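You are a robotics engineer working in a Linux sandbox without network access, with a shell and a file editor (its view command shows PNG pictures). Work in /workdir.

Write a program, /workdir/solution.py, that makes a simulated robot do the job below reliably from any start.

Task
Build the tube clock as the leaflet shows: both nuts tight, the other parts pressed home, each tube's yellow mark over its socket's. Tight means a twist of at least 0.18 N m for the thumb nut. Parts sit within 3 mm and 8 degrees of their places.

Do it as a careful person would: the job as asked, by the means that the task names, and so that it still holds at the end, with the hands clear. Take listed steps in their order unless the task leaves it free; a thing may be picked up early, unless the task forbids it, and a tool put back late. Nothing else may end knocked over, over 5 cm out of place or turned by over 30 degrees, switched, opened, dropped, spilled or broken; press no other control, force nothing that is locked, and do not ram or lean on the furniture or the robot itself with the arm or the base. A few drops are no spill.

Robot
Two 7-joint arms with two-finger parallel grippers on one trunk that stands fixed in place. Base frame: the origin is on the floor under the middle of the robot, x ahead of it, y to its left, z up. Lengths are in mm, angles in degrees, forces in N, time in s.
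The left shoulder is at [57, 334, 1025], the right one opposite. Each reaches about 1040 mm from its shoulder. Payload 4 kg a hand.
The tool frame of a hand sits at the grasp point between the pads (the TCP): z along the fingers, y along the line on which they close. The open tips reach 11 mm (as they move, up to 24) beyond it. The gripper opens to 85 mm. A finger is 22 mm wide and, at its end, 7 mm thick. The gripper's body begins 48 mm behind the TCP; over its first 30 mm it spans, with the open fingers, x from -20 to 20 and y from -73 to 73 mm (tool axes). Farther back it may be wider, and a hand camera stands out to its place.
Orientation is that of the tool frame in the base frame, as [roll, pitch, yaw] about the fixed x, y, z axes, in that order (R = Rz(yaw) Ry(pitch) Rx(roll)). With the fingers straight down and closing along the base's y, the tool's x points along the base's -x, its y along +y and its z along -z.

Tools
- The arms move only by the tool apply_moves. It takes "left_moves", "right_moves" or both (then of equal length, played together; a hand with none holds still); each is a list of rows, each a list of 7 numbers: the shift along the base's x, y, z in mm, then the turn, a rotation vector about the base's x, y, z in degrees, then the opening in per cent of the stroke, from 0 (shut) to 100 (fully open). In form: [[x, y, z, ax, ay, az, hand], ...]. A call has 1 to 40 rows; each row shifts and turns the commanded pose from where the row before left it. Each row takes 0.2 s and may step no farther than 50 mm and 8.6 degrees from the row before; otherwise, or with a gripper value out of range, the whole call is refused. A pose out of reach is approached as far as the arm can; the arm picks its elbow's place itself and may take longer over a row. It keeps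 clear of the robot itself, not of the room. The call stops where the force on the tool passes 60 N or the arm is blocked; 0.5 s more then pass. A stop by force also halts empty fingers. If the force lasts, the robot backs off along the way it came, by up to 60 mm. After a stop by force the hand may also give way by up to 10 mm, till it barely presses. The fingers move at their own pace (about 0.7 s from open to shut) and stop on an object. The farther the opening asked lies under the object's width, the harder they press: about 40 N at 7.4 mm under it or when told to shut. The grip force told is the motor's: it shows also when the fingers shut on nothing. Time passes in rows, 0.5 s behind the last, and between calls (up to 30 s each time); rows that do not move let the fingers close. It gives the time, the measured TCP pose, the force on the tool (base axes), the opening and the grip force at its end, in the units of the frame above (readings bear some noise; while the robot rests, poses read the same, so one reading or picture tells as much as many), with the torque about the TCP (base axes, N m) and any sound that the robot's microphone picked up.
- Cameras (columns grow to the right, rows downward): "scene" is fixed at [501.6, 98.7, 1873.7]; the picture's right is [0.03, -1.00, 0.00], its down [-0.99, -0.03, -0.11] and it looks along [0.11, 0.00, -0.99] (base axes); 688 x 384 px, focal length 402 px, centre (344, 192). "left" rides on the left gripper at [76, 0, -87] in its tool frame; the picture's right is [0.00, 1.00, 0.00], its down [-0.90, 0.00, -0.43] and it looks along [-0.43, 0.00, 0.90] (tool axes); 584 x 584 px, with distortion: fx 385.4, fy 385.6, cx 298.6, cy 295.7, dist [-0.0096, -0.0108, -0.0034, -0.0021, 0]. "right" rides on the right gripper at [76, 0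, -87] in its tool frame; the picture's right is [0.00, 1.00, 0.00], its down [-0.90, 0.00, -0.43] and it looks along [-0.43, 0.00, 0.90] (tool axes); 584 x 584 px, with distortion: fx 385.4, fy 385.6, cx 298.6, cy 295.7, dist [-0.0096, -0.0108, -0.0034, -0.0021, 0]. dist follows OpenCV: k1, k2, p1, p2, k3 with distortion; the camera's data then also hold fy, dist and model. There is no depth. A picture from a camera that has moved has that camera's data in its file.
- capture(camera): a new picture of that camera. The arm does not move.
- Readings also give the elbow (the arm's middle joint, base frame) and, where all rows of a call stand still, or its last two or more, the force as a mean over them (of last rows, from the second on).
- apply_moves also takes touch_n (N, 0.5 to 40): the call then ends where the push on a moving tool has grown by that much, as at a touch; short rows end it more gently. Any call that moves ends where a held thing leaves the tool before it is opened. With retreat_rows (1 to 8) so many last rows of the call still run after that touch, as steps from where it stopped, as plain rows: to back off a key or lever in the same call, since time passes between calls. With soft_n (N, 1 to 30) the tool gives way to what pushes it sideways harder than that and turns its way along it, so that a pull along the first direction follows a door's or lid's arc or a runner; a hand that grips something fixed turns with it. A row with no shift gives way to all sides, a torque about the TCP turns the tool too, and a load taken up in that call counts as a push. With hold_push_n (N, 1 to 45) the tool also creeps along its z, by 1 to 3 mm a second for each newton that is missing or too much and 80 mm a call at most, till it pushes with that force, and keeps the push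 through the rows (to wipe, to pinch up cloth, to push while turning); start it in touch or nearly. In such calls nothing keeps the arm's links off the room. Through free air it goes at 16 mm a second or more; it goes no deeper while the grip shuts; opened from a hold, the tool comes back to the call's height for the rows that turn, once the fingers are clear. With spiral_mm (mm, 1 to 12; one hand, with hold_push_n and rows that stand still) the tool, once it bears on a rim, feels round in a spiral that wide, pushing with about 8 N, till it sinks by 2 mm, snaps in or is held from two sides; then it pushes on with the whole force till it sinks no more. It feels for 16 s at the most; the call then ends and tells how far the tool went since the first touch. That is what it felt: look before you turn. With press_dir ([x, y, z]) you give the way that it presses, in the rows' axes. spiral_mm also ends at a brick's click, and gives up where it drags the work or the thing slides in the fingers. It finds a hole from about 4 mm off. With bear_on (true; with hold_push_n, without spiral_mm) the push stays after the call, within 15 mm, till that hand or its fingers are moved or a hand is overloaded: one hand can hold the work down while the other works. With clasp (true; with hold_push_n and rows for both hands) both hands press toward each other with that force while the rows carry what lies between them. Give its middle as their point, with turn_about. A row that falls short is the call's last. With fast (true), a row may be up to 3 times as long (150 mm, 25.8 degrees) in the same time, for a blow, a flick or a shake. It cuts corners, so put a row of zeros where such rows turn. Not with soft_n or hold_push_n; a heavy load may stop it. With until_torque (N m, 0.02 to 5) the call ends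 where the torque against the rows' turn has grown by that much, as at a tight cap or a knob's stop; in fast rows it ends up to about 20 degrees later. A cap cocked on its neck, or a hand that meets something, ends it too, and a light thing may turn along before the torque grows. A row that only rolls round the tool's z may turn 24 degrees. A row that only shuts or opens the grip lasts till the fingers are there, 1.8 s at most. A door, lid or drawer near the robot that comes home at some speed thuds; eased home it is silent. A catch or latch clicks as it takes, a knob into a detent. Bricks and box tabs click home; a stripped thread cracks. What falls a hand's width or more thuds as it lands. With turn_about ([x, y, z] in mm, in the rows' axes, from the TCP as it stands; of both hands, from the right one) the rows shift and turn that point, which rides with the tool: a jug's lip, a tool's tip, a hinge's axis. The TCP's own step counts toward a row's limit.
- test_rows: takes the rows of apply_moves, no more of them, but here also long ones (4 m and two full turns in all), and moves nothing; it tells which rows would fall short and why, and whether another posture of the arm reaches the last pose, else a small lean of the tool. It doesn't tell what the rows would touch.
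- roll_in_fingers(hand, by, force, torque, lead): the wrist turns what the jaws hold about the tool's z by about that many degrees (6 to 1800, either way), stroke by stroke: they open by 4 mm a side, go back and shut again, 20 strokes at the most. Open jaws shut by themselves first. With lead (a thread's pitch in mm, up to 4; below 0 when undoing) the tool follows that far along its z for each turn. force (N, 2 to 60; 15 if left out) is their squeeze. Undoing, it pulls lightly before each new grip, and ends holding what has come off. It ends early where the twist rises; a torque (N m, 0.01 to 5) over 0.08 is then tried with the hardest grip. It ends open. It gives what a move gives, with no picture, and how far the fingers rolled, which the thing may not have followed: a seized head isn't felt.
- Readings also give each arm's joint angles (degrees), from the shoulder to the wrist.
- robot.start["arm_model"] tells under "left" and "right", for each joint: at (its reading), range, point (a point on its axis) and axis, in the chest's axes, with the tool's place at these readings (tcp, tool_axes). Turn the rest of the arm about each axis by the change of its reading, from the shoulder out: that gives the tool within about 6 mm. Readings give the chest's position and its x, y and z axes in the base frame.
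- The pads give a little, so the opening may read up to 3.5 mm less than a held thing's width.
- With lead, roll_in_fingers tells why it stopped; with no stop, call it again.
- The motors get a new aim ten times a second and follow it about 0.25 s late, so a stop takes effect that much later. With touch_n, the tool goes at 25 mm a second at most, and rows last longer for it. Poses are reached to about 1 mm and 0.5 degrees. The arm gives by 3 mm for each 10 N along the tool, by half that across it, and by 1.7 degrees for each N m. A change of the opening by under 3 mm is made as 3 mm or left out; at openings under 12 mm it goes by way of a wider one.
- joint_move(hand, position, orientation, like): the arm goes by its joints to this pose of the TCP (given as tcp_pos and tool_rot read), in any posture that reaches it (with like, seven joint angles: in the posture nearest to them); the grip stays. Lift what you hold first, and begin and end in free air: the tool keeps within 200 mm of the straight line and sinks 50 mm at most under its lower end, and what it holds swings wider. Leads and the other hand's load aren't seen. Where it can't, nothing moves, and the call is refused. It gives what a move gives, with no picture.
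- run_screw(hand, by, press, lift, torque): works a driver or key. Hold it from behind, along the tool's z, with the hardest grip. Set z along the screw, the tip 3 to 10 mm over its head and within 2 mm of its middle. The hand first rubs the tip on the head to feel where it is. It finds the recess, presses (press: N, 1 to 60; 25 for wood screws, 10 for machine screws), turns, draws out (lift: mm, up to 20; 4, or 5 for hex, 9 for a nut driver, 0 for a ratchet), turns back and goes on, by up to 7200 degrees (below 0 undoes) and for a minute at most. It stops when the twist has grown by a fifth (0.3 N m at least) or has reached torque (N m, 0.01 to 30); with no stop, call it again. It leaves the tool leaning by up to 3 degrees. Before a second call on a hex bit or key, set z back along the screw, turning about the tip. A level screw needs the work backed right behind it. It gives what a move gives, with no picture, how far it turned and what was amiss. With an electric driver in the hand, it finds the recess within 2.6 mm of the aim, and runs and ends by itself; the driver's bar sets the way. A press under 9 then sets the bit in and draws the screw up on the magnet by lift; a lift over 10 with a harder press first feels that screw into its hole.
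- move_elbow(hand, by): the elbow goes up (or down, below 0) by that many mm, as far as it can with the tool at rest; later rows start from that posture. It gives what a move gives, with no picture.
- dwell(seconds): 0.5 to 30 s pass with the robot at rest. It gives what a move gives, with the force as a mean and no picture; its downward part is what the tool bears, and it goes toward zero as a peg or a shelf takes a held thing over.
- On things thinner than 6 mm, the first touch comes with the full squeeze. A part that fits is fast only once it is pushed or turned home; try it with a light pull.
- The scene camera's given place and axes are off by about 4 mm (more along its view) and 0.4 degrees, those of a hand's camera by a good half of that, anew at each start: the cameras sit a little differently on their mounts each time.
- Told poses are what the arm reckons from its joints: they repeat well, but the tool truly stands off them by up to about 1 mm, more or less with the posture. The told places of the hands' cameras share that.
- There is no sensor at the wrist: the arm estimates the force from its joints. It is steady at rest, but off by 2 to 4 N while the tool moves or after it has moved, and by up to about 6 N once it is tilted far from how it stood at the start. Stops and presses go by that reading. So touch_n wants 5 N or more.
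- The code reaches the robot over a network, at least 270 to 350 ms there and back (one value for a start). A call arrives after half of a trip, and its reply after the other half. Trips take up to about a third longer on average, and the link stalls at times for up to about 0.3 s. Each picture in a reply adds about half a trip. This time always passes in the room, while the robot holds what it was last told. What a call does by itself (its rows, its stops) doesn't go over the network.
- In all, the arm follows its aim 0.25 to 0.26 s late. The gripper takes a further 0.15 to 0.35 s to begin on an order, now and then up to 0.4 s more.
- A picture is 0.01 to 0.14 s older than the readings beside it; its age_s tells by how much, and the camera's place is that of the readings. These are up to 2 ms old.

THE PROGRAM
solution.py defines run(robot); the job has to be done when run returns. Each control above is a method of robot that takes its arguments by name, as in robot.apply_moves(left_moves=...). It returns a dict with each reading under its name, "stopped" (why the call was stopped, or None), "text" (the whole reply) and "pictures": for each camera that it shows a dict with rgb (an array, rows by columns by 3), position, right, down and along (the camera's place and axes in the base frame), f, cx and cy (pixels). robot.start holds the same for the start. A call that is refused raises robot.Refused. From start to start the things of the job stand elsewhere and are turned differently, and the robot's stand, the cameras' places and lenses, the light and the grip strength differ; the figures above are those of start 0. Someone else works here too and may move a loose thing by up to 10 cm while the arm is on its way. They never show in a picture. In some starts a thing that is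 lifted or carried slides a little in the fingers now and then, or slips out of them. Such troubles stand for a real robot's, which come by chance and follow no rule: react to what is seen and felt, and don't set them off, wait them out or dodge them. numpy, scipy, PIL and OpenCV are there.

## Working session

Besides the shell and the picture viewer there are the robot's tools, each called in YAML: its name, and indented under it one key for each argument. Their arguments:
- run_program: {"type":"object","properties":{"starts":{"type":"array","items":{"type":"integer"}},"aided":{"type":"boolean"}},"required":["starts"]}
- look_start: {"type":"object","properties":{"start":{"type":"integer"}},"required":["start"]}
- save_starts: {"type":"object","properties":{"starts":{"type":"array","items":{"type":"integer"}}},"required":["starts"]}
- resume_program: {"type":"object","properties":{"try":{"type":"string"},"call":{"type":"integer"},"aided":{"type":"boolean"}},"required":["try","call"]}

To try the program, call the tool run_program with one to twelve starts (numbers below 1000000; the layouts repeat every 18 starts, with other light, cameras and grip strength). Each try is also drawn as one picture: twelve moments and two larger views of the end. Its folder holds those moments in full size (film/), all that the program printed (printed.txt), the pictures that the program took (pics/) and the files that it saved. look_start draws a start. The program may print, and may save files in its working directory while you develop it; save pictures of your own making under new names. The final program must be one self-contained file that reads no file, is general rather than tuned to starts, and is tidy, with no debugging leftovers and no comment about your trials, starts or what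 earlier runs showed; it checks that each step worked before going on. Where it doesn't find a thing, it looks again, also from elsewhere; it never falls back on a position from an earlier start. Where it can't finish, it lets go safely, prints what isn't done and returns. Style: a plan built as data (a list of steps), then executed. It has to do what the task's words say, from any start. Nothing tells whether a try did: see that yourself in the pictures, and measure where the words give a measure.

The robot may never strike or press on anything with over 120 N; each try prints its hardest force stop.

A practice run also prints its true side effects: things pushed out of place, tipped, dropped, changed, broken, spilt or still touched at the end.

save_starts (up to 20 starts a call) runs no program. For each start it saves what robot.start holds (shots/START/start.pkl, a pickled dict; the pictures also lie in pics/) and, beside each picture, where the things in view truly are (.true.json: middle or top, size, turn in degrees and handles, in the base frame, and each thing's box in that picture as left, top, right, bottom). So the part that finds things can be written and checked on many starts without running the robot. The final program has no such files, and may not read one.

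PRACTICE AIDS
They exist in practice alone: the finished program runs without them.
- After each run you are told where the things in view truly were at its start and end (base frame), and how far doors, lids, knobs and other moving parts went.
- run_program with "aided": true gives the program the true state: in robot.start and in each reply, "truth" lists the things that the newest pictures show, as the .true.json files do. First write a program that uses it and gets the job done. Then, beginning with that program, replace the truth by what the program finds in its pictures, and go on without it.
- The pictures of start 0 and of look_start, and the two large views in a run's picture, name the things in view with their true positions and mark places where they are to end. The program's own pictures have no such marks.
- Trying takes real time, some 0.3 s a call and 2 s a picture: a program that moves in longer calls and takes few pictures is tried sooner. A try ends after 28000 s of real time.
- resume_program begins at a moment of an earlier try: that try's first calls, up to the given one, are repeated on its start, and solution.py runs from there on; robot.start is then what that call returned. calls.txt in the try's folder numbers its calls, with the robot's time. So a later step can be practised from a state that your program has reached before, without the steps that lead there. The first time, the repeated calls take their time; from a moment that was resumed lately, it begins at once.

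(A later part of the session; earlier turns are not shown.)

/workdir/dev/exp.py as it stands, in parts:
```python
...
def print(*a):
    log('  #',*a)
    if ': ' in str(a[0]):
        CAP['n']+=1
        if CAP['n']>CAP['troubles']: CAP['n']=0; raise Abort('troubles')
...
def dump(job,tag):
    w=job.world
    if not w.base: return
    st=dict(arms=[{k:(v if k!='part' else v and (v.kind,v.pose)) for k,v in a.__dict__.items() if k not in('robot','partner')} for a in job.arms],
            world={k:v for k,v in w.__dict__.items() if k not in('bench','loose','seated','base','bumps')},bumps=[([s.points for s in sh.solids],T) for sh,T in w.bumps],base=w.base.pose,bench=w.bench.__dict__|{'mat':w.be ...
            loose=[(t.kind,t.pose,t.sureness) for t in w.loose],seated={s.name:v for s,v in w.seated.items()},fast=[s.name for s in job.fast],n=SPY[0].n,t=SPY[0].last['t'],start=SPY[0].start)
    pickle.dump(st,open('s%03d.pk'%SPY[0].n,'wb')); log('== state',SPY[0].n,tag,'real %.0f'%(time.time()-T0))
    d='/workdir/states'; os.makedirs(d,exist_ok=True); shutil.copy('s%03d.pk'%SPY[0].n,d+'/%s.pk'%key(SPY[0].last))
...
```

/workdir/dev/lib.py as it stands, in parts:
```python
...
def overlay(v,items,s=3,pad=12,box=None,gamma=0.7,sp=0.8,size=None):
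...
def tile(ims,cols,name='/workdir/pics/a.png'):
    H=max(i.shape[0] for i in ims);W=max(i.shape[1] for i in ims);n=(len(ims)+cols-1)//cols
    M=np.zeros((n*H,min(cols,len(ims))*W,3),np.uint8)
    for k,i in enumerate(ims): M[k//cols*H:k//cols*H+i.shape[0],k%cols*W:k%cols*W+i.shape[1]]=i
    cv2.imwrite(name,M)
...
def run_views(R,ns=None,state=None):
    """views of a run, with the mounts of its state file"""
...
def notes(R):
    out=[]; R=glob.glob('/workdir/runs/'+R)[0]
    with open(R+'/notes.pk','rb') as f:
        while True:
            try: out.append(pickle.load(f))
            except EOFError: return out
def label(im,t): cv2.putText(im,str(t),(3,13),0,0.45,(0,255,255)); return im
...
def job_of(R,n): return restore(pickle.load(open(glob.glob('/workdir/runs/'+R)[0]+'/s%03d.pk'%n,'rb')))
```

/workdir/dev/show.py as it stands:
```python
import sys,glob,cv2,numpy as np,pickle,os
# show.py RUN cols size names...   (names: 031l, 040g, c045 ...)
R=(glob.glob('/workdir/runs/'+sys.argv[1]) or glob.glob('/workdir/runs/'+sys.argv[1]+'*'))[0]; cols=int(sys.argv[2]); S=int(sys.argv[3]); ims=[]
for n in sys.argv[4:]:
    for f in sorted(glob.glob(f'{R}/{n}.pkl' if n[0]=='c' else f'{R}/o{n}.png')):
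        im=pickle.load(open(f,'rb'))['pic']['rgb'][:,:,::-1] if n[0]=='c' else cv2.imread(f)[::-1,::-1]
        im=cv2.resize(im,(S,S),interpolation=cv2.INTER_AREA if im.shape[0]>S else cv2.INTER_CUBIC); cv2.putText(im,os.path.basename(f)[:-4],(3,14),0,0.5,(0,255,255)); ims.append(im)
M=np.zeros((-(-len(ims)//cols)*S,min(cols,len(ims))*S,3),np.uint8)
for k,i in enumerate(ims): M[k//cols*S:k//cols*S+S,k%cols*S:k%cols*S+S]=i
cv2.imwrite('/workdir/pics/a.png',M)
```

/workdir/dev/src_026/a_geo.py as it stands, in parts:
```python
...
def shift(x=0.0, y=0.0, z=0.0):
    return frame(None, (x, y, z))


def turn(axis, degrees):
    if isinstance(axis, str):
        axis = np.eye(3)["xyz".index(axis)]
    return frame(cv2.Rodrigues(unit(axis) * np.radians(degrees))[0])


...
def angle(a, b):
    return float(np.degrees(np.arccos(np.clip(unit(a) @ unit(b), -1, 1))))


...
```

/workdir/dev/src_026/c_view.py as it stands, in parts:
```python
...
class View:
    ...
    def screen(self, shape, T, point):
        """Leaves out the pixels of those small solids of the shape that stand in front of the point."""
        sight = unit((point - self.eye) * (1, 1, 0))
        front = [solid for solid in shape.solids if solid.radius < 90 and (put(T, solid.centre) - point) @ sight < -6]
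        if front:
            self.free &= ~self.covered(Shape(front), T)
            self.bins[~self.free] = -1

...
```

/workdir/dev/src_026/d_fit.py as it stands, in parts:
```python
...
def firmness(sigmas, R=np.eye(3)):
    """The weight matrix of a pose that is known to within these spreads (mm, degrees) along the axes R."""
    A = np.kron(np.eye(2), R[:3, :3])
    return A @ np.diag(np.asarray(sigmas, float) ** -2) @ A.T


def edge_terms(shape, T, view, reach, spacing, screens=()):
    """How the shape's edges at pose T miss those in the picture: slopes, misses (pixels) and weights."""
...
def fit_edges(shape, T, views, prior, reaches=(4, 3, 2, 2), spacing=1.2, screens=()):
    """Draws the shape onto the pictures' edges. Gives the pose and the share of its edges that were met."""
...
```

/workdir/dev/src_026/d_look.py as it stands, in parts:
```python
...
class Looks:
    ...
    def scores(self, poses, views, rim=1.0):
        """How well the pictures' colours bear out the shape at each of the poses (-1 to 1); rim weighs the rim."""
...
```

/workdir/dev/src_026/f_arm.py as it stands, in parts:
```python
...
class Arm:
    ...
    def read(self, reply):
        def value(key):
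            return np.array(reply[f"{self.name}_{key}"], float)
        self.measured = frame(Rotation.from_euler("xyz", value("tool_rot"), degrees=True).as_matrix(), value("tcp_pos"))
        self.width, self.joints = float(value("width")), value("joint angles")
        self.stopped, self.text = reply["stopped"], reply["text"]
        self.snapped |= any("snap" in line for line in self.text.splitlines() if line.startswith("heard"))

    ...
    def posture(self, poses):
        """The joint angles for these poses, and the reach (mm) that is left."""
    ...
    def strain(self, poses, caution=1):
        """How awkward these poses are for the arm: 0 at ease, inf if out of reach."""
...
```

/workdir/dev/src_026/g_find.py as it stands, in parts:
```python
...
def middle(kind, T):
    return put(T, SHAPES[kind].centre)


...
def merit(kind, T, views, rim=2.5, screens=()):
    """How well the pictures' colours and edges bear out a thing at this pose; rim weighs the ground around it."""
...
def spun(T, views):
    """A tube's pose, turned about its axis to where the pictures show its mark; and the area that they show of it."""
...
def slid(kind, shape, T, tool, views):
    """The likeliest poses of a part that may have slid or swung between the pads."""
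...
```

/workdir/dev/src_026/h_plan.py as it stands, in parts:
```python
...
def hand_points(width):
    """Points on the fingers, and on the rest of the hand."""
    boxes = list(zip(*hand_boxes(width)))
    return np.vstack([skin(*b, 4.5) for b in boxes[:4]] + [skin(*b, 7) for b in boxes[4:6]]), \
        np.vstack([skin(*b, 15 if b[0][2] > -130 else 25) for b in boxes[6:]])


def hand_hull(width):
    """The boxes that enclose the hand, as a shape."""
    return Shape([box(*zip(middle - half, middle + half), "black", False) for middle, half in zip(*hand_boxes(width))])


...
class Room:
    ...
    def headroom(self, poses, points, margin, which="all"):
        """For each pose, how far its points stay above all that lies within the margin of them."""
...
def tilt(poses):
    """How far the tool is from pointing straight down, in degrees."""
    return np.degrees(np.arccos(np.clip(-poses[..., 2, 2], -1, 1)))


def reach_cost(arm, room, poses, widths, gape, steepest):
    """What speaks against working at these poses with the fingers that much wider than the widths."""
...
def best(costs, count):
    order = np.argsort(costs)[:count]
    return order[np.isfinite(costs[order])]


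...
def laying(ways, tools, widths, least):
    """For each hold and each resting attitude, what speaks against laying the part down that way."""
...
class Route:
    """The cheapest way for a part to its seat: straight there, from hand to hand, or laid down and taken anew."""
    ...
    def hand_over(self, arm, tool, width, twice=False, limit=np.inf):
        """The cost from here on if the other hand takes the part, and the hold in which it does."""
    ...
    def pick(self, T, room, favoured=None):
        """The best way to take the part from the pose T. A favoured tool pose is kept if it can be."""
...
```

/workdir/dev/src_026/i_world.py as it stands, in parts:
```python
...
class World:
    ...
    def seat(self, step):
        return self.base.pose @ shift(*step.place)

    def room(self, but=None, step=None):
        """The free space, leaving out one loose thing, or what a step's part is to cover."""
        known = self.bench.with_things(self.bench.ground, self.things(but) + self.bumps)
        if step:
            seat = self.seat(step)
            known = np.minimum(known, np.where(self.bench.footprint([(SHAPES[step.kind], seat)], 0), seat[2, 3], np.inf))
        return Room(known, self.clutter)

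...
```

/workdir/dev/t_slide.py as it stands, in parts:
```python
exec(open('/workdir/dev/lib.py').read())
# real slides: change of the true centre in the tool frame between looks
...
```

```bash
cd /workdir; cat > dev/t_slide2.py <<'E'
exec(open('/workdir/dev/lib.py').read())
def feats(kind,T,views):
    out=[]
    for v in views:
        _,miss,weight=edge_terms(SHAPES[kind],T,v,2,1.5)
        out+=[LOOKS[kind].scores(T[None],[v],0.3)[0],((np.abs(miss)<1)*weight).sum()/(len(miss)+10)]
    return out+[merit(kind,T,views,0.3)]
def fits(kind,T,tool,views):
    shape=BARE_TUBE if kind=='tube' else SHAPES[kind]; prior=firmness([2,0.4,2,0.5,3,0.5],tool)
    def fitted(T):
        T,_=fit_edges(shape,T,views,prior,(6,4,3,2,2),0.7)
        return spun(T,views)[0] if kind=='tube' else T
    return [fitted(T)]+[fitted(P) for P in slid(kind,shape,T,tool,views)]
rng=np.random.default_rng(0); out=[]
for s in sys.argv[2:]:
    R=f'026_start{s}'; N=notes(R); B=None; k=0
    for nt in N:
        if nt[1]=='base': B=nt[2]
        if nt[1]!='grasp' or len(nt[5])<2: continue
        _,_,kind,g0,g1,vs=nt; k+=1
        if kind=='tube' and k%2: continue
        V=run_views(R+'/',[n for n,_ in vs]); views=[V[n] for n,_ in vs]
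        for v,(n,T) in zip(views,vs): v.T=T
        tool=views[0].tool; hand=hand_hull(views[0].width),tool
        ts=[t for t in views[0].truth or [] if kind in t['name']]
        if not ts: continue
        t=min(ts,key=lambda t:np.linalg.norm(t['centre']-middle(kind,tool@g1)))
        def wrong(T): return np.linalg.norm(middle(kind,T)-t['centre']),abs(angle(T[:3,2],UP)-t['tilt'])
        if B is not None and np.linalg.norm(put(inv(B),tool[:3,3])[:2]/(130,60))<1.3 and tool[2,3]<880:
            for sh,P in (hand,(BASE,B)): views[1].screen(sh,P,middle(kind,tool@g0))
        views[1].screens.append(hand)
        for mode in 'AB':
            g=g0 if mode=='A' else shift(rng.uniform(-6,6),0,rng.uniform(-7,3))@turn('y',rng.uniform(-15,15)*(kind!='plate'))@g1
            if mode=='B' and (wrong(tool@g1)[0]>2.5 or wrong(tool@g1)[1]>5): continue
            F=fits(kind,tool@g,tool,views)
            out.append((s,vs[0][0],kind,mode,[(*wrong(T),np.linalg.norm(gap(F[0],T)[:3]),np.linalg.norm(gap(F[0],T)[3:]),*feats(kind,T,views)) for T in F]))
pickle.dump(out,open(sys.argv[1],'wb'))
E
(OMP_NUM_THREADS=1 timeout 560 python3 dev/t_slide2.py /tmp/sl1.pk 11 13 10 &  OMP_NUM_THREADS=1 timeout 560 python3 dev/t_slide2.py /tmp/sl2.pk 15 18 8; wait); ls -la /tmp/sl?.pk
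```

```text
-rw-r--r-- 1 agent agent 151179 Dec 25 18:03 /tmp/sl1.pk
-rw-r--r-- 1 agent agent 146019 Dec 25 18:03 /tmp/sl2.pk/workdir/dev/src/d_look.py:130: RuntimeWarning: divide by zero encountered in divide
  u, v = (np.clip(q[:, k] / q[:, 2] + 0.5, 0, view.size[k] - 1).astype(np.int32) for k in (0, 1))
```

```bash
cd /workdir; cat > /tmp/an.py <<'E'
import pickle,numpy as np
np.set_printoptions(suppress=True,precision=2,linewidth=170)
D=pickle.load(open('/tmp/sl1.pk','rb'))+pickle.load(open('/tmp/sl2.pk','rb'))
def bad(f): return f[0]>2.8 or f[1]>5
# f: err,dtilt,dmm,ddeg,c0,e0,c1,e1,merit
for name,w in dict(merit=(0,0,0,0,1),e_own=(0,1,0,0,0),e_both=(0,.5,0,.5,0),mix=(.15,.6,.1,.4,0),mix2=(.25,.6,.15,.3,0),mix3=(.1,.7,.05,.3,0)).items():
    for margin in (0.0,0.03,0.06,0.1,0.15,0.2):
        r={}
        for s,n,kind,mode,F in D:
            F=np.array(F); sc=F[:,4:]@w; k=1+sc[1:].argmax(); k=k if sc[k]>sc[0]+margin else 0
            g='mod' if kind in('driver','timer','power') else kind
            r.setdefault((mode,g),[]).append(bad(F[k]))
        print(name,margin,' '.join('%s%s %d/%d'%(m,g,sum(v),len(v)) for (m,g),v in sorted(r.items())))
E
python3 /tmp/an.py
```

```text
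merit 0.0 Aknob 1/24 Alamp 1/24 Amod 7/68 Anut 0/28 Aplate 0/18 Atube 4/72 Bknob 1/24 Blamp 0/23 Bmod 3/62 Bnut 1/28 Bplate 0/18 Btube 2/71
merit 0.03 Aknob 0/24 Alamp 1/24 Amod 5/68 Anut 0/28 Aplate 0/18 Atube 1/72 Bknob 1/24 Blamp 0/23 Bmod 3/62 Bnut 1/28 Bplate 1/18 Btube 3/71
merit 0.06 Aknob 0/24 Alamp 0/24 Amod 3/68 Anut 0/28 Aplate 0/18 Atube 0/72 Bknob 2/24 Blamp 0/23 Bmod 4/62 Bnut 1/28 Bplate 1/18 Btube 3/71
merit 0.1 Aknob 0/24 Alamp 0/24 Amod 2/68 Anut 0/28 Aplate 0/18 Atube 0/72 Bknob 2/24 Blamp 1/23 Bmod 4/62 Bnut 1/28 Bplate 3/18 Btube 4/71
merit 0.15 Aknob 0/24 Alamp 0/24 Amod 3/68 Anut 0/28 Aplate 0/18 Atube 1/72 Bknob 3/24 Blamp 2/23 Bmod 7/62 Bnut 1/28 Bplate 4/18 Btube 7/71
merit 0.2 Aknob 0/24 Alamp 0/24 Amod 4/68 Anut 0/28 Aplate 0/18 Atube 1/72 Bknob 3/24 Blamp 2/23 Bmod 19/62 Bnut 2/28 Bplate 4/18 Btube 11/71
e_own 0.0 Aknob 0/24 Alamp 0/24 Amod 0/68 Anut 1/28 Aplate 0/18 Atube 0/72 Bknob 0/24 Blamp 0/23 Bmod 4/62 Bnut 1/28 Bplate 0/18 Btube 2/71
e_own 0.03 Aknob 0/24 Alamp 0/24 Amod 0/68 Anut 0/28 Aplate 0/18 Atube 0/72 Bknob 0/24 Blamp 1/23 Bmod 4/62 Bnut 1/28 Bplate 0/18 Btube 2/71
e_own 0.06 Aknob 0/24 Alamp 0/24 Amod 0/68 Anut 0/28 Aplate 0/18 Atube 0/72 Bknob 0/24 Blamp 1/23 Bmod 6/62 Bnut 1/28 Bplate 0/18 Btube 4/71
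e_own 0.1 Aknob 0/24 Alamp 0/24 Amod 0/68 Anut 0/28 Aplate 0/18 Atube 1/72 Bknob 1/24 Blamp 1/23 Bmod 9/62 Bnut 1/28 Bplate 0/18 Btube 4/71
e_own 0.15 Aknob 0/24 Alamp 0/24 Amod 2/68 Anut 0/28 Aplate 0/18 Atube 1/72 Bknob 1/24 Blamp 3/23 Bmod 16/62 Bnut 2/28 Bplate 2/18 Btube 7/71
e_own 0.2 Aknob 0/24 Alamp 0/24 Amod 4/68 Anut 0/28 Aplate 0/18 Atube 1/72 Bknob 1/24 Blamp 7/23 Bmod 24/62 Bnut 2/28 Bplate 4/18 Btube 13/71
e_both 0.0 Aknob 0/24 Alamp 0/24 Amod 1/68 Anut 0/28 Aplate 0/18 Atube 1/72 Bknob 0/24 Blamp 0/23 Bmod 3/62 Bnut 1/28 Bplate 0/18 Btube 1/71
e_both 0.03 Aknob 0/24 Alamp 0/24 Amod 1/68 Anut 0/28 Aplate 0/18 Atube 1/72 Bknob 0/24 Blamp 0/23 Bmod 2/62 Bnut 1/28 Bplate 0/18 Btube 1/71
e_both 0.06 Aknob 0/24 Alamp 0/24 Amod 1/68 Anut 0/28 Aplate 0/18 Atube 0/72 Bknob 0/24 Blamp 0/23 Bmod 3/62 Bnut 1/28 Bplate 0/18 Btube 1/71
e_both 0.1 Aknob 0/24 Alamp 0/24 Amod 2/68 Anut 0/28 Aplate 0/18 Atube 0/72 Bknob 1/24 Blamp 1/23 Bmod 7/62 Bnut 1/28 Bplate 2/18 Btube 1/71
e_both 0.15 Aknob 0/24 Alamp 0/24 Amod 3/68 Anut 0/28 Aplate 0/18 Atube 1/72 Bknob 1/24 Blamp 4/23 Bmod 19/62 Bnut 2/28 Bplate 4/18 Btube 3/71
e_both 0.2 Aknob 0/24 Alamp 0/24 Amod 4/68 Anut 0/28 Aplate 0/18 Atube 1/72 Bknob 2/24 Blamp 4/23 Bmod 34/62 Bnut 3/28 Bplate 4/18 Btube 6/71
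mix 0.0 Aknob 0/24 Alamp 0/24 Amod 0/68 Anut 0/28 Aplate 0/18 Atube 0/72 Bknob 0/24 Blamp 0/23 Bmod 3/62 Bnut 1/28 Bplate 0/18 Btube 1/71
mix 0.03 Aknob 0/24 Alamp 0/24 Amod 0/68 Anut 0/28 Aplate 0/18 Atube 0/72 Bknob 0/24 Blamp 0/23 Bmod 3/62 Bnut 1/28 Bplate 0/18 Btube 1/71
mix 0.06 Aknob 0/24 Alamp 0/24 Amod 1/68 Anut 0/28 Aplate 0/18 Atube 0/72 Bknob 0/24 Blamp 0/23 Bmod 2/62 Bnut 1/28 Bplate 0/18 Btube 1/71
mix 0.1 Aknob 0/24 Alamp 0/24 Amod 1/68 Anut 0/28 Aplate 0/18 Atube 0/72 Bknob 1/24 Blamp 0/23 Bmod 4/62 Bnut 1/28 Bplate 0/18 Btube 2/71
mix 0.15 Aknob 0/24 Alamp 0/24 Amod 3/68 Anut 0/28 Aplate 0/18 Atube 1/72 Bknob 1/24 Blamp 1/23 Bmod 7/62 Bnut 2/28 Bplate 2/18 Btube 2/71
mix 0.2 Aknob 0/24 Alamp 0/24 Amod 4/68 Anut 0/28 Aplate 0/18 Atube 1/72 Bknob 2/24 Blamp 3/23 Bmod 22/62 Bnut 2/28 Bplate 4/18 Btube 4/71
mix2 0.0 Aknob 0/24 Alamp 0/24 Amod 0/68 Anut 0/28 Aplate 0/18 Atube 0/72 Bknob 0/24 Blamp 0/23 Bmod 3/62 Bnut 1/28 Bplate 0/18 Btube 2/71
mix2 0.03 Aknob 0/24 Alamp 0/24 Amod 1/68 Anut 0/28 Aplate 0/18 Atube 0/72 Bknob 0/24 Blamp 0/23 Bmod 3/62 Bnut 1/28 Bplate 0/18 Btube 2/71
mix2 0.06 Aknob 0/24 Alamp 0/24 Amod 1/68 Anut 0/28 Aplate 0/18 Atube 0/72 Bknob 1/24 Blamp 0/23 Bmod 3/62 Bnut 1/28 Bplate 0/18 Btube 2/71
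mix2 0.1 Aknob 0/24 Alamp 0/24 Amod 1/68 Anut 0/28 Aplate 0/18 Atube 0/72 Bknob 1/24 Blamp 0/23 Bmod 3/62 Bnut 1/28 Bplate 0/18 Btube 3/71
mix2 0.15 Aknob 0/24 Alamp 0/24 Amod 3/68 Anut 0/28 Aplate 0/18 Atube 1/72 Bknob 1/24 Blamp 1/23 Bmod 8/62 Bnut 2/28 Bplate 2/18 Btube 4/71
mix2 0.2 Aknob 0/24 Alamp 0/24 Amod 4/68 Anut 0/28 Aplate 0/18 Atube 1/72 Bknob 2/24 Blamp 3/23 Bmod 16/62 Bnut 2/28 Bplate 4/18 Btube 6/71
mix3 0.0 Aknob 0/24 Alamp 0/24 Amod 0/68 Anut 0/28 Aplate 0/18 Atube 0/72 Bknob 0/24 Blamp 0/23 Bmod 3/62 Bnut 1/28 Bplate 0/18 Btube 2/71
mix3 0.03 Aknob 0/24 Alamp 0/24 Amod 0/68 Anut 0/28 Aplate 0/18 Atube 0/72 Bknob 0/24 Blamp 0/23 Bmod 3/62 Bnut 1/28 Bplate 0/18 Btube 2/71
mix3 0.06 Aknob 0/24 Alamp 0/24 Amod 0/68 Anut 0/28 Aplate 0/18 Atube 0/72 Bknob 0/24 Blamp 0/23 Bmod 2/62 Bnut 1/28 Bplate 0/18 Btube 2/71
mix3 0.1 Aknob 0/24 Alamp 0/24 Amod 1/68 Anut 0/28 Aplate 0/18 Atube 0/72 Bknob 1/24 Blamp 0/23 Bmod 4/62 Bnut 1/28 Bplate 0/18 Btube 3/71
mix3 0.15 Aknob 0/24 Alamp 0/24 Amod 3/68 Anut 0/28 Aplate 0/18 Atube 1/72 Bknob 1/24 Blamp 2/23 Bmod 9/62 Bnut 2/28 Bplate 2/18 Btube 4/71
mix3 0.2 Aknob 0/24 Alamp 0/24 Amod 4/68 Anut 0/28 Aplate 0/18 Atube 1/72 Bknob 2/24 Blamp 3/23 Bmod 22/62 Bnut 2/28 Bplate 4/18 Btube 7/71
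```

```bash
cd /workdir; ls runs/026_start3/*.pk runs/026_start8/s*.pk runs/026_start23/s*.pk | tr '\n' ' '; cat > /tmp/d.py <<'E'
exec(open('/workdir/dev/lib.py').read())
job=job_of('026_start3',31); w=job.world; step=PLAN[0]
th=[t for t in w.loose if t.kind=='driver'][0]
for nt in notes('026_start3')[:6]:
    if nt[1]=='locate': print(nt[0],nt[2],middle('driver',nt[4]),nt[4][:3,:3].round(2).tolist()); T=nt[4]
route=Route(job.arms,'driver',w.seat(step),w.room(step=step)); h=route.holds; room=w.room(th)
for arm in job.arms:
    P=T@h.tools; s=arm.strain(P); ok=np.isfinite(s)&(tilt(P)<62); c=reach_cost(arm,room,P,h.widths,16,62)
    print(arm.name,len(P),ok.sum(),np.isfinite(c).sum(),np.unique(tilt(P)[ok].round()))
    for k in best(c+h.flaws,8): print('  ',k,round(c[k],1),round(tilt(P[k])),h.widths[k],round(h.flaws[k],1),route.onward[arm][k],route.hand_over(arm,h.tools[k],h.widths[k]))
    for k in best(np.where(ok,s+h.flaws+tilt(P)/30,np.inf),6):
        f,b=hand_points(round(h.widths[k]+16)); print('  r',k,round(s[k],1),round(tilt(P[k])),h.widths[k],h.flaws[k].round(1),room.headroom(P[k][None],f,0,'known'),room.headroom(P[k][None],b,3,'known'))
E
python3 /tmp/d.py
```

```text
runs/026_start23/s032.pk runs/026_start23/s058.pk runs/026_start23/s104.pk runs/026_start23/s254.pk runs/026_start23/s281.pk runs/026_start3/notes.pk runs/026_start3/s031.pk runs/026_start3/s061.pk runs/026_start3/s117.pk runs/026_start3/s158.pk runs/026_start8/s032.pk runs/026_start8/s058.pk runs/026_start8/s084.pk runs/026_start8/s126.pk runs/026_start8/s152.pk runs/026_start8/s211.pk 34 driver [847.68 -14.49 758.26] [[0.16, -0.98, 0.09], [-0.98, -0.17, -0.09], [0.1, -0.08, -0.99]]
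38 driver [847.29 -14.54 758.52] [[0.17, -0.99, 0.02], [-0.98, -0.17, -0.07], [0.08, -0.0, -1.0]]
45 driver [847.42 -14.5  758.5 ] [[0.17, -0.99, 0.02], [-0.98, -0.17, -0.08], [0.08, -0.0, -1.0]]
53 driver [847.43 -14.59 758.02] [[0.17, -0.99, 0.02], [-0.98, -0.17, -0.08], [0.08, -0.01, -1.0]]
60 driver [847.25 -14.49 758.06] [[0.17, -0.99, 0.01], [-0.98, -0.17, -0.08], [0.08, 0.0, -1.0]]
63 timer [ 694.66 -165.08  769.78] [[-0.57, -0.82, 0.0], [0.82, -0.57, 0.0], [0.0, 0.0, 1.0]]
left 2280 106 0 [15. 22. 30.]
  r 1124 0.0 22 24 0.1 [-4.69] [-26.51]
  r 1138 0.0 22 24 0.1 [-1.69] [-23.51]
  r 1122 0.0 22 24 0.1 [-3.76] [-25.59]
  r 1136 0.0 22 24 0.1 [-0.76] [-22.59]
  r 1120 0.0 22 24 0.2 [-2.84] [-24.66]
  r 1118 0.0 22 24 0.2 [-1.92] [-23.74]
right 2280 532 124 [ 0.  7.  8. 15. 22. 23. 30. 45. 60.]
   1170 1.7 0 34 0.0 5.751468275542846 (np.float64(inf), np.int64(1066))
   1150 1.7 0 34 0.0 5.751468275543978 (np.float64(inf), np.int64(1066))
   1168 1.7 0 34 0.4 6.141468275543292 (np.float64(inf), np.int64(1066))
   1148 1.7 0 34 0.4 6.1414682755444225 (np.float64(inf), np.int64(1066))
   2240 1.7 7 34 0.4 6.216633946783657 (np.float64(inf), np.int64(1066))
   2220 1.7 7 34 0.5 6.257623074630246 (np.float64(inf), np.int64(1066))
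   1166 1.7 0 34 0.8 6.54146827554383 (np.float64(inf), np.int64(1066))
   1146 1.7 0 34 0.8 6.541468275544936 (np.float64(inf), np.int64(1066))
  r 19 0.0 0 24 0.0 [-0.95] [-19.99]
  r 17 0.0 0 24 0.0 [0.05] [-18.99]
  r 33 0.0 0 24 0.0 [2.05] [-16.99]
  r 31 0.0 0 24 0.0 [3.05] [-15.99]
  r 15 0.0 0 24 0.0 [1.05] [-17.99]
  r 13 0.0 0 24 0.0 [2.05] [-16.99]
```

```bash
cd /workdir; sed -i "s/if nt\[1\]=='locate': print.*/if nt[1]=='locate' and nt[2]=='driver': T=nt[4]/" /tmp/d.py; python3 /tmp/d.py
```

```text
left 2280 88 0 [30. 45.]
  r 1572 0.3 30 34 0.1 [-2.03] [-27.91]
  r 1743 0.3 30 34 0.1 [-2.03] [-6.54]
  r 1570 0.3 30 34 0.2 [-1.17] [-27.05]
  r 1741 0.3 30 34 0.2 [-1.17] [-5.78]
  r 1594 0.3 30 34 0.1 [-5.02] [-30.9]
  r 1765 0.3 30 34 0.1 [-5.02] [-9.53]
right 2280 44 0 [30.]
  r 1743 0.0 30 34 0.1 [-2.03] [-6.54]
  r 1572 0.0 30 34 0.1 [-2.03] [-27.91]
  r 1765 0.0 30 34 0.1 [-5.02] [-9.53]
  r 1594 0.0 30 34 0.1 [-5.02] [-30.9]
  r 1741 0.0 30 34 0.2 [-1.17] [-5.78]
  r 1570 0.0 30 34 0.2 [-1.17] [-27.05]
```

```bash
cd /workdir; sed -n '/^167 /,/^172 /p;/^16[5-9] /p' runs/026_start3/log.txt | cut -c1-170 | sort -un | head; cat > /tmp/d.py <<'E'
exec(open('/workdir/dev/lib.py').read())
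job=job_of('026_start3',158); w=job.world; step=PLAN[3]; arm=job.arms[1]
for nt in notes('026_start3'):
    if nt[1]=='grasp' and nt[0] in(167,171,174): 
        g=nt[4]; 
        for h in (0,20,27,37):
            P=w.seat(step)@shift(z=h)@inv(g); j,s=arm.posture(P); print(nt[0],h,P[:3,3].round(1),P[:3,2].round(2),j.round(),s.round(1),arm.strain(P))
V=run_views('026_start3/',[167,170,173,176])
for n,v in V.items(): j,s=arm.posture(v.tool); print(n,v.tool[:3,3].round(1),v.tool[:3,2].round(2),j.round(),s.round(1))
E
python3 /tmp/d.py
```

```text
165 apply r [766.8, -272.7, 787.0] F [-0.9, 0.5, 0.5] w 47.9 38 J [-1, 28, -22, 81, -81] t 358
166 apply r [767.1, -272.1, 817.1] F [-0.2, 0.2, -2.1] w 47.9 38 J [-1, 26, -22, 84, -82] t 360
168 apply r [737.6, -4.1, 869.8] F [-0.1, 1.7, -0.9] w 47.9 38 J [0, 24, -22, 80, -104] t 365
169 apply l [722.5, 86.4, 939.2] F [0.1, -0.5, -0.5] w 85.2 0 J [-27, 65, -18, 50, -64] t 370
167 0 [738.   -4.8 833.1] [-0.    0.38 -0.92] [  10.   73.  -36.   27.   14.   76. -112.] 19.6 0.3458042274335563
167 20 [738.   -4.8 853.1] [-0.    0.38 -0.92] [  11.   72.  -36.   25.   14.   78. -112.] 16.7 0.44297856604448493
167 27 [738.   -4.8 860.1] [-0.    0.38 -0.92] [  11.   72.  -36.   24.   14.   79. -112.] 15.6 0.4812747622505753
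167 37 [738.1  -4.8 870.1] [-0.    0.38 -0.92] [  11.   72.  -36.   22.   14.   81. -113.] 13.8 0.5398062283501379
171 0 [739.2  -4.7 832.7] [-0.06  0.39 -0.92] [  14.   79.  -35.   10.   12.   88. -111.] 2.6 inf
171 20 [739.2  -4.7 852.7] [-0.06  0.39 -0.92] [  16.   81.  -35.    0.   12.   95. -110.] -0.2 inf
171 27 [739.2  -4.7 859.7] [-0.06  0.39 -0.92] [  16.   80.  -35.    0.   12.   95. -110.] -1.3 inf
171 37 [739.2  -4.7 869.7] [-0.06  0.39 -0.92] [  16.   80.  -35.    0.   12.   96. -110.] -3.0 inf
174 0 [739.3  -4.2 832.7] [-0.07  0.39 -0.92] [  16.   83.  -35.    0.   12.   94. -110.] -1.4 inf
174 20 [739.3  -4.2 852.7] [-0.07  0.39 -0.92] [  16.   81.  -35.    0.   12.   95. -110.] -4.2 inf
174 27 [739.3  -4.2 859.7] [-0.07  0.39 -0.92] [  16.   81.  -35.    0.   12.   96. -110.] -5.3 inf
174 37 [739.3  -4.2 869.7] [-0.07  0.39 -0.92] [  16.   80.  -35.    0.   12.   97. -111.] -6.9 inf
167 [ 766.9 -272.7  816.8] [-0.01  0.39 -0.92] [-12.  75. -36.  27.  12.  83. -91.] 19.3
170 [737.6  -4.5 869.7] [ 0.    0.39 -0.92] [  11.   71.  -37.   24.   13.   80. -113.] 15.6
173 [737.7  -4.1 858.2] [-0.05  0.38 -0.92] [  16.   79.  -35.    4.   12.   93. -111.] 0.5
176 [737.9  -4.1 858.5] [-0.05  0.38 -0.92] [  16.   79.  -35.    4.   12.   93. -111.] 0.4
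```

```bash
cd /workdir; cat > /tmp/d.py <<'E'
exec(open('/workdir/dev/lib.py').read())
ims=[]
for nt in notes('026_start3'):
    if nt[1]=='grasp' and nt[0] in(171,174):
        V=run_views('026_start3/',[n for n,_ in nt[5]])
        for (n,T) in nt[5]: V[n].T=T
        tool=V[nt[5][0][0]].tool
        print([t for t in V[nt[5][0][0]].truth if 'plate' in t['name']][0])
        for n,_ in nt[5]:
            ims.append(label(overlay(V[n],[(SHAPES['plate'],tool@nt[4])],box=(130,0,450,400),s=1.5,sp=0.4)[::-1,::-1].copy(),n))
tile(ims,4)
E
python3 /tmp/d.py
```

```text
{'name': 'cover plate', 'centre': [739.0, -2.0, 859.0], 'size': [244.0, 48.0, 5.0], 'yaw': -90.0, 'tilt': 1, 'foot_top_z': [856.0, 862.0]}
{'name': 'cover plate', 'centre': [738.0, -1.0, 848.0], 'size': [244.0, 48.0, 5.0], 'yaw': -90.0, 'tilt': 3, 'foot_top_z': [843.0, 852.0]}
```

View /workdir/pics/a.png

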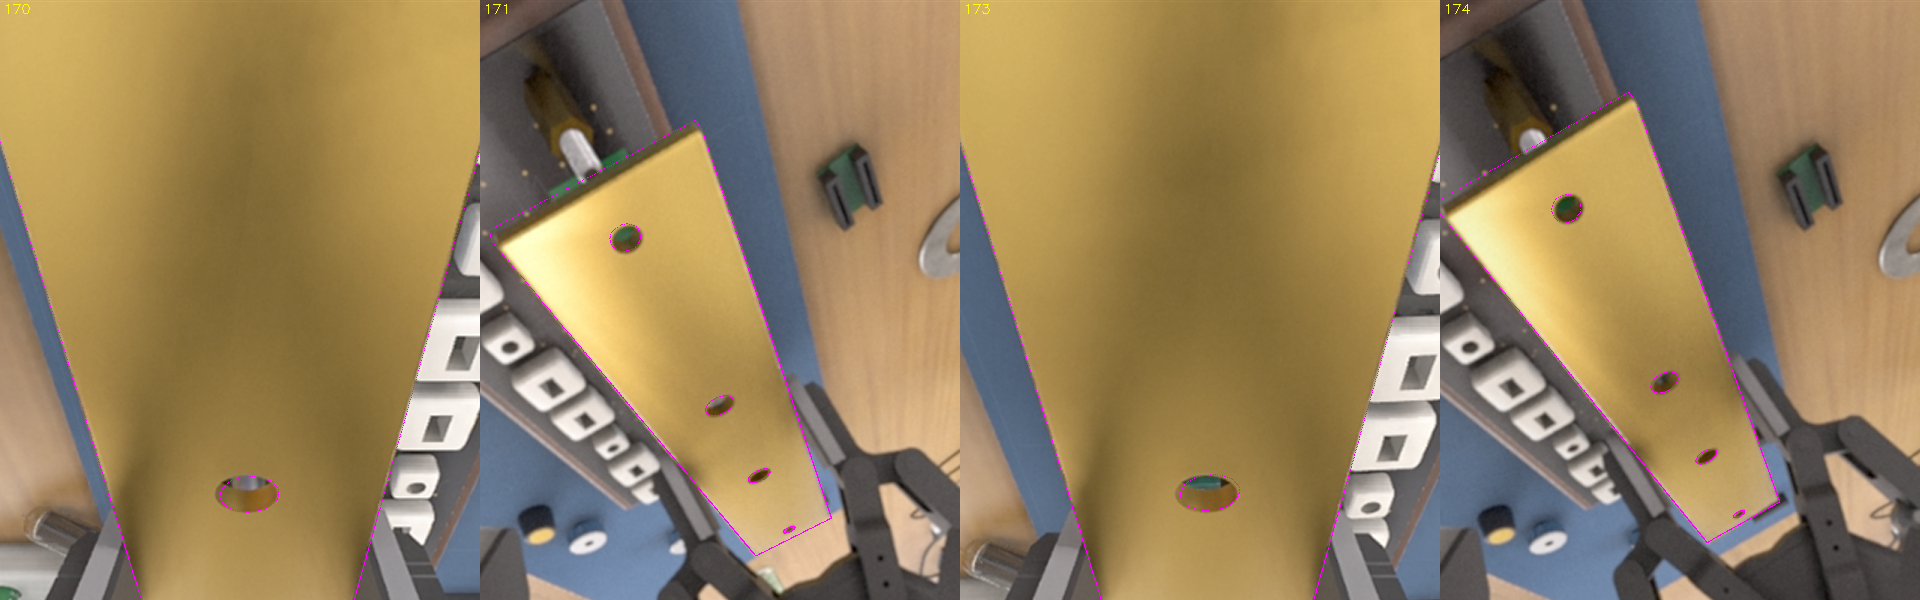

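```bash
cd /workdir; cat > /tmp/d.py <<'E'
exec(open('/workdir/dev/lib.py').read())
job=job_of('026_start8',211); w=job.world; step=PLAN[5]; arm=job.arms[1]
for nt in notes('026_start8'):
    if nt[1]=='grasp' and nt[0]==221: g=nt[4]; g0=nt[3]
    if nt[1]=='locate' and nt[0] in (214,216): print(nt[0],middle('nut',nt[4]),nt[4][:3,2].round(2)); T=nt[4]
route=Route(job.arms,'nut',w.seat(step),w.room(step=step)); h=route.holds
th=[t for t in w.loose if t.kind=='nut'][0]; p=route.pick(T,w.room(th)); print(p.cost,p.hold,h.tools[p.hold].round(2),route.onward[p.arm][p.hold],route.anew)
print(inv(g).round(2)); print(laying(route.ways,inv(g)[None],np.array([25.6]),-99),laying(route.ways,h.tools[p.hold][None],np.array([25.6]),-99))
print(route.hand_over(arm,h.tools[p.hold],25.6),route.hand_over(arm,h.tools[p.hold],25.6,True),route.hand_over(arm,inv(g),25.6),route.hand_over(arm,inv(g),25.6,True))
for a in job.arms: print(a.name,np.sort(route.onward[a])[[0,100,1000]])
E
python3 /tmp/d.py; python3 dev/show.py 026_start8 3 420 214l 216l 221g
```

```text
214 [773.1   10.68 759.68] [0.88 0.04 0.47]
216 [773.03  11.24 762.05] [0.83 0.03 0.55]
12.896718654737347 583 [[ 0.07 -0.97  0.25 -4.41]
 [-0.25 -0.26 -0.93 16.46]
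 [ 0.97  0.   -0.26 14.57]
 [ 0.    0.    0.    1.  ]] inf [ 4.5 13. ]
[[-0.08  0.96  0.29 -5.8 ]
 [ 0.25  0.3  -0.92 18.88]
 [-0.97 -0.   -0.26 15.68]
 [ 0.    0.    0.    1.  ]]
[[inf inf]] [[inf inf]]
(np.float64(inf), np.int64(96)) (np.float64(11.720000043443665), np.int64(1321)) (np.float64(inf), np.int64(96)) (inf, None)
left [4.5  4.53  inf]
right [0.   4.53  inf]
```

View /workdir/pics/a.png

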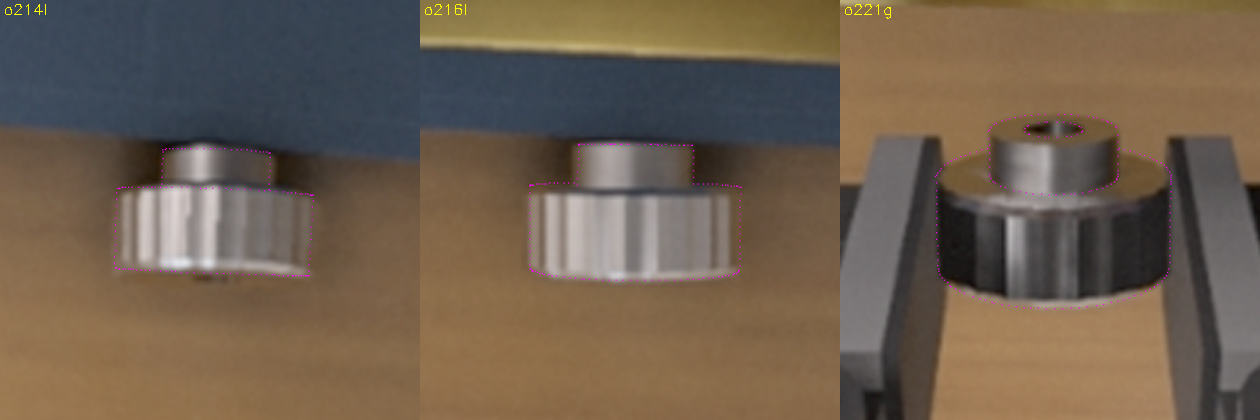

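```bash
cd /workdir; for f in runs/013_start14 runs/017_start2 runs/025_start1 runs/026_start23; do echo "-- $f"; grep -B4 'left the tool' $f/log.txt | grep -E '^[0-9]+ |left the' | cut -c1-120; done; grep -l -E 'thud|heard' runs/026*/log.txt; grep -h heard runs/026*/log.txt | sort | uniq -c; grep -h -E '^[0-9]+ .* w 0.0 [0-9]{2} ' runs/026*/log.txt | wc -l
```

```text
-- runs/013_start14
79 apply r [649.8, -207.4, 819.5] F [0.2, -0.6, -1.4] w 19.8 27 J [-13, 68, 11, 61, 33] t 176
81 apply r [661.3, -164.6, 878.9] F [0.3, -1.6, -0.5] w 0.0 20 J [-16, 58, 12, 72, 41] t 178
    > stopped in row 6 (right hand): the held thing left the tool; the commanded pose is now the measured one
-- runs/017_start2
393 apply r [622.9, 219.1, 844.4] F [-0.3, -1.1, 0.0] w 25.2 0 J [5, 12, 11, 81, 124] t 1294
394 apply r [614.9, 210.1, 869.8] F [0.9, 0.2, 0.4] w 25.2 0 J [5, 17, 11, 80, 124] t 1296
395 apply r [614.7, 210.0, 869.4] F [0.2, 0.1, 0.8] w 0.0 31 J [5, 17, 11, 80, 124] t 1298
396 apply r [610.7, 205.2, 898.7] F [0.1, -0.7, 0.5] w 0.0 31 J [4, 18, 11, 82, 125] t 1299
    > stopped in row 3 (right hand): the held thing left the tool; the commanded pose is now the measured one
  # tube 1: the right arm was stopped on its way: stopped in row 3 (right hand): the held thing left the tool; the comma
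-- runs/025_start1
77 apply l [514.9, -13.6, 817.4] F [0.4, 1.3, 0.5] w 36.0 0 J [-32, 77, 30, 59, 26] t 180
78 apply l touch_n=8 [514.6, -13.5, 789.3] F [1.1, 0.0, 1.7] M [0.05, 0.15, 0.12] w 36.0 0 J [-31, 78, 31, 56, 25] t 182
79 apply l [514.8, -13.5, 789.6] F [1.1, -0.3, 2.3] w 20.7 32 J [-31, 78, 31, 56, 25] t 183
80 apply l [515.1, -12.6, 820.0] F [-0.1, 2.0, 1.5] w 0.0 26 J [-32, 77, 29, 59, 26] t 185
    > stopped in row 4 (left hand): the held thing left the tool; the commanded pose is now the measured one
-- runs/026_start23
439 apply r [670.8, -140.8, 813.8] F [1.4, -0.3, -1.1] w 41.2 0 J [6, 57, -6, 66, -121] t 908
440 apply r touch_n=8 [671.2, -140.9, 789.2] F [-0.7, 2.0, -1.3] M [-0.15, -0.32, 0.29] w 41.2 0 J [6, 58, -6, 63, -121]
441 apply r [671.3, -140.9, 789.6] F [-0.8, 2.0, -0.8] w 25.3 44 J [6, 58, -6, 63, -121] t 912
442 apply r [671.1, -140.7, 819.8] F [1.0, -2.0, -0.5] w 0.0 24 J [6, 57, -6, 67, -121] t 913
    > stopped in row 4 (right hand): the held thing left the tool; the commanded pose is now the measured one
629 apply r [670.1, -140.3, 804.3] F [0.0, 1.3, -0.6] w 0.0 35 J [-15, 58, 14, 65, 5] t 1281
    > stopped in row 1 (right hand): the held thing left the tool; the commanded pose is now the measured one
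<run_path>.Trouble: the right arm was stopped on its way: stopped in row 1 (right hand): the held thing left the tool; t
runs/026_start10/log.txt
runs/026_start11/log.txt
runs/026_start13/log.txt
runs/026_start14/log.txt
runs/026_start15/log.txt
runs/026_start18/log.txt
runs/026_start23/log.txt
runs/026_start27/log.txt
runs/026_start3/log.txt
runs/026_start8/log.txt
     78     > heard: snap
9
```

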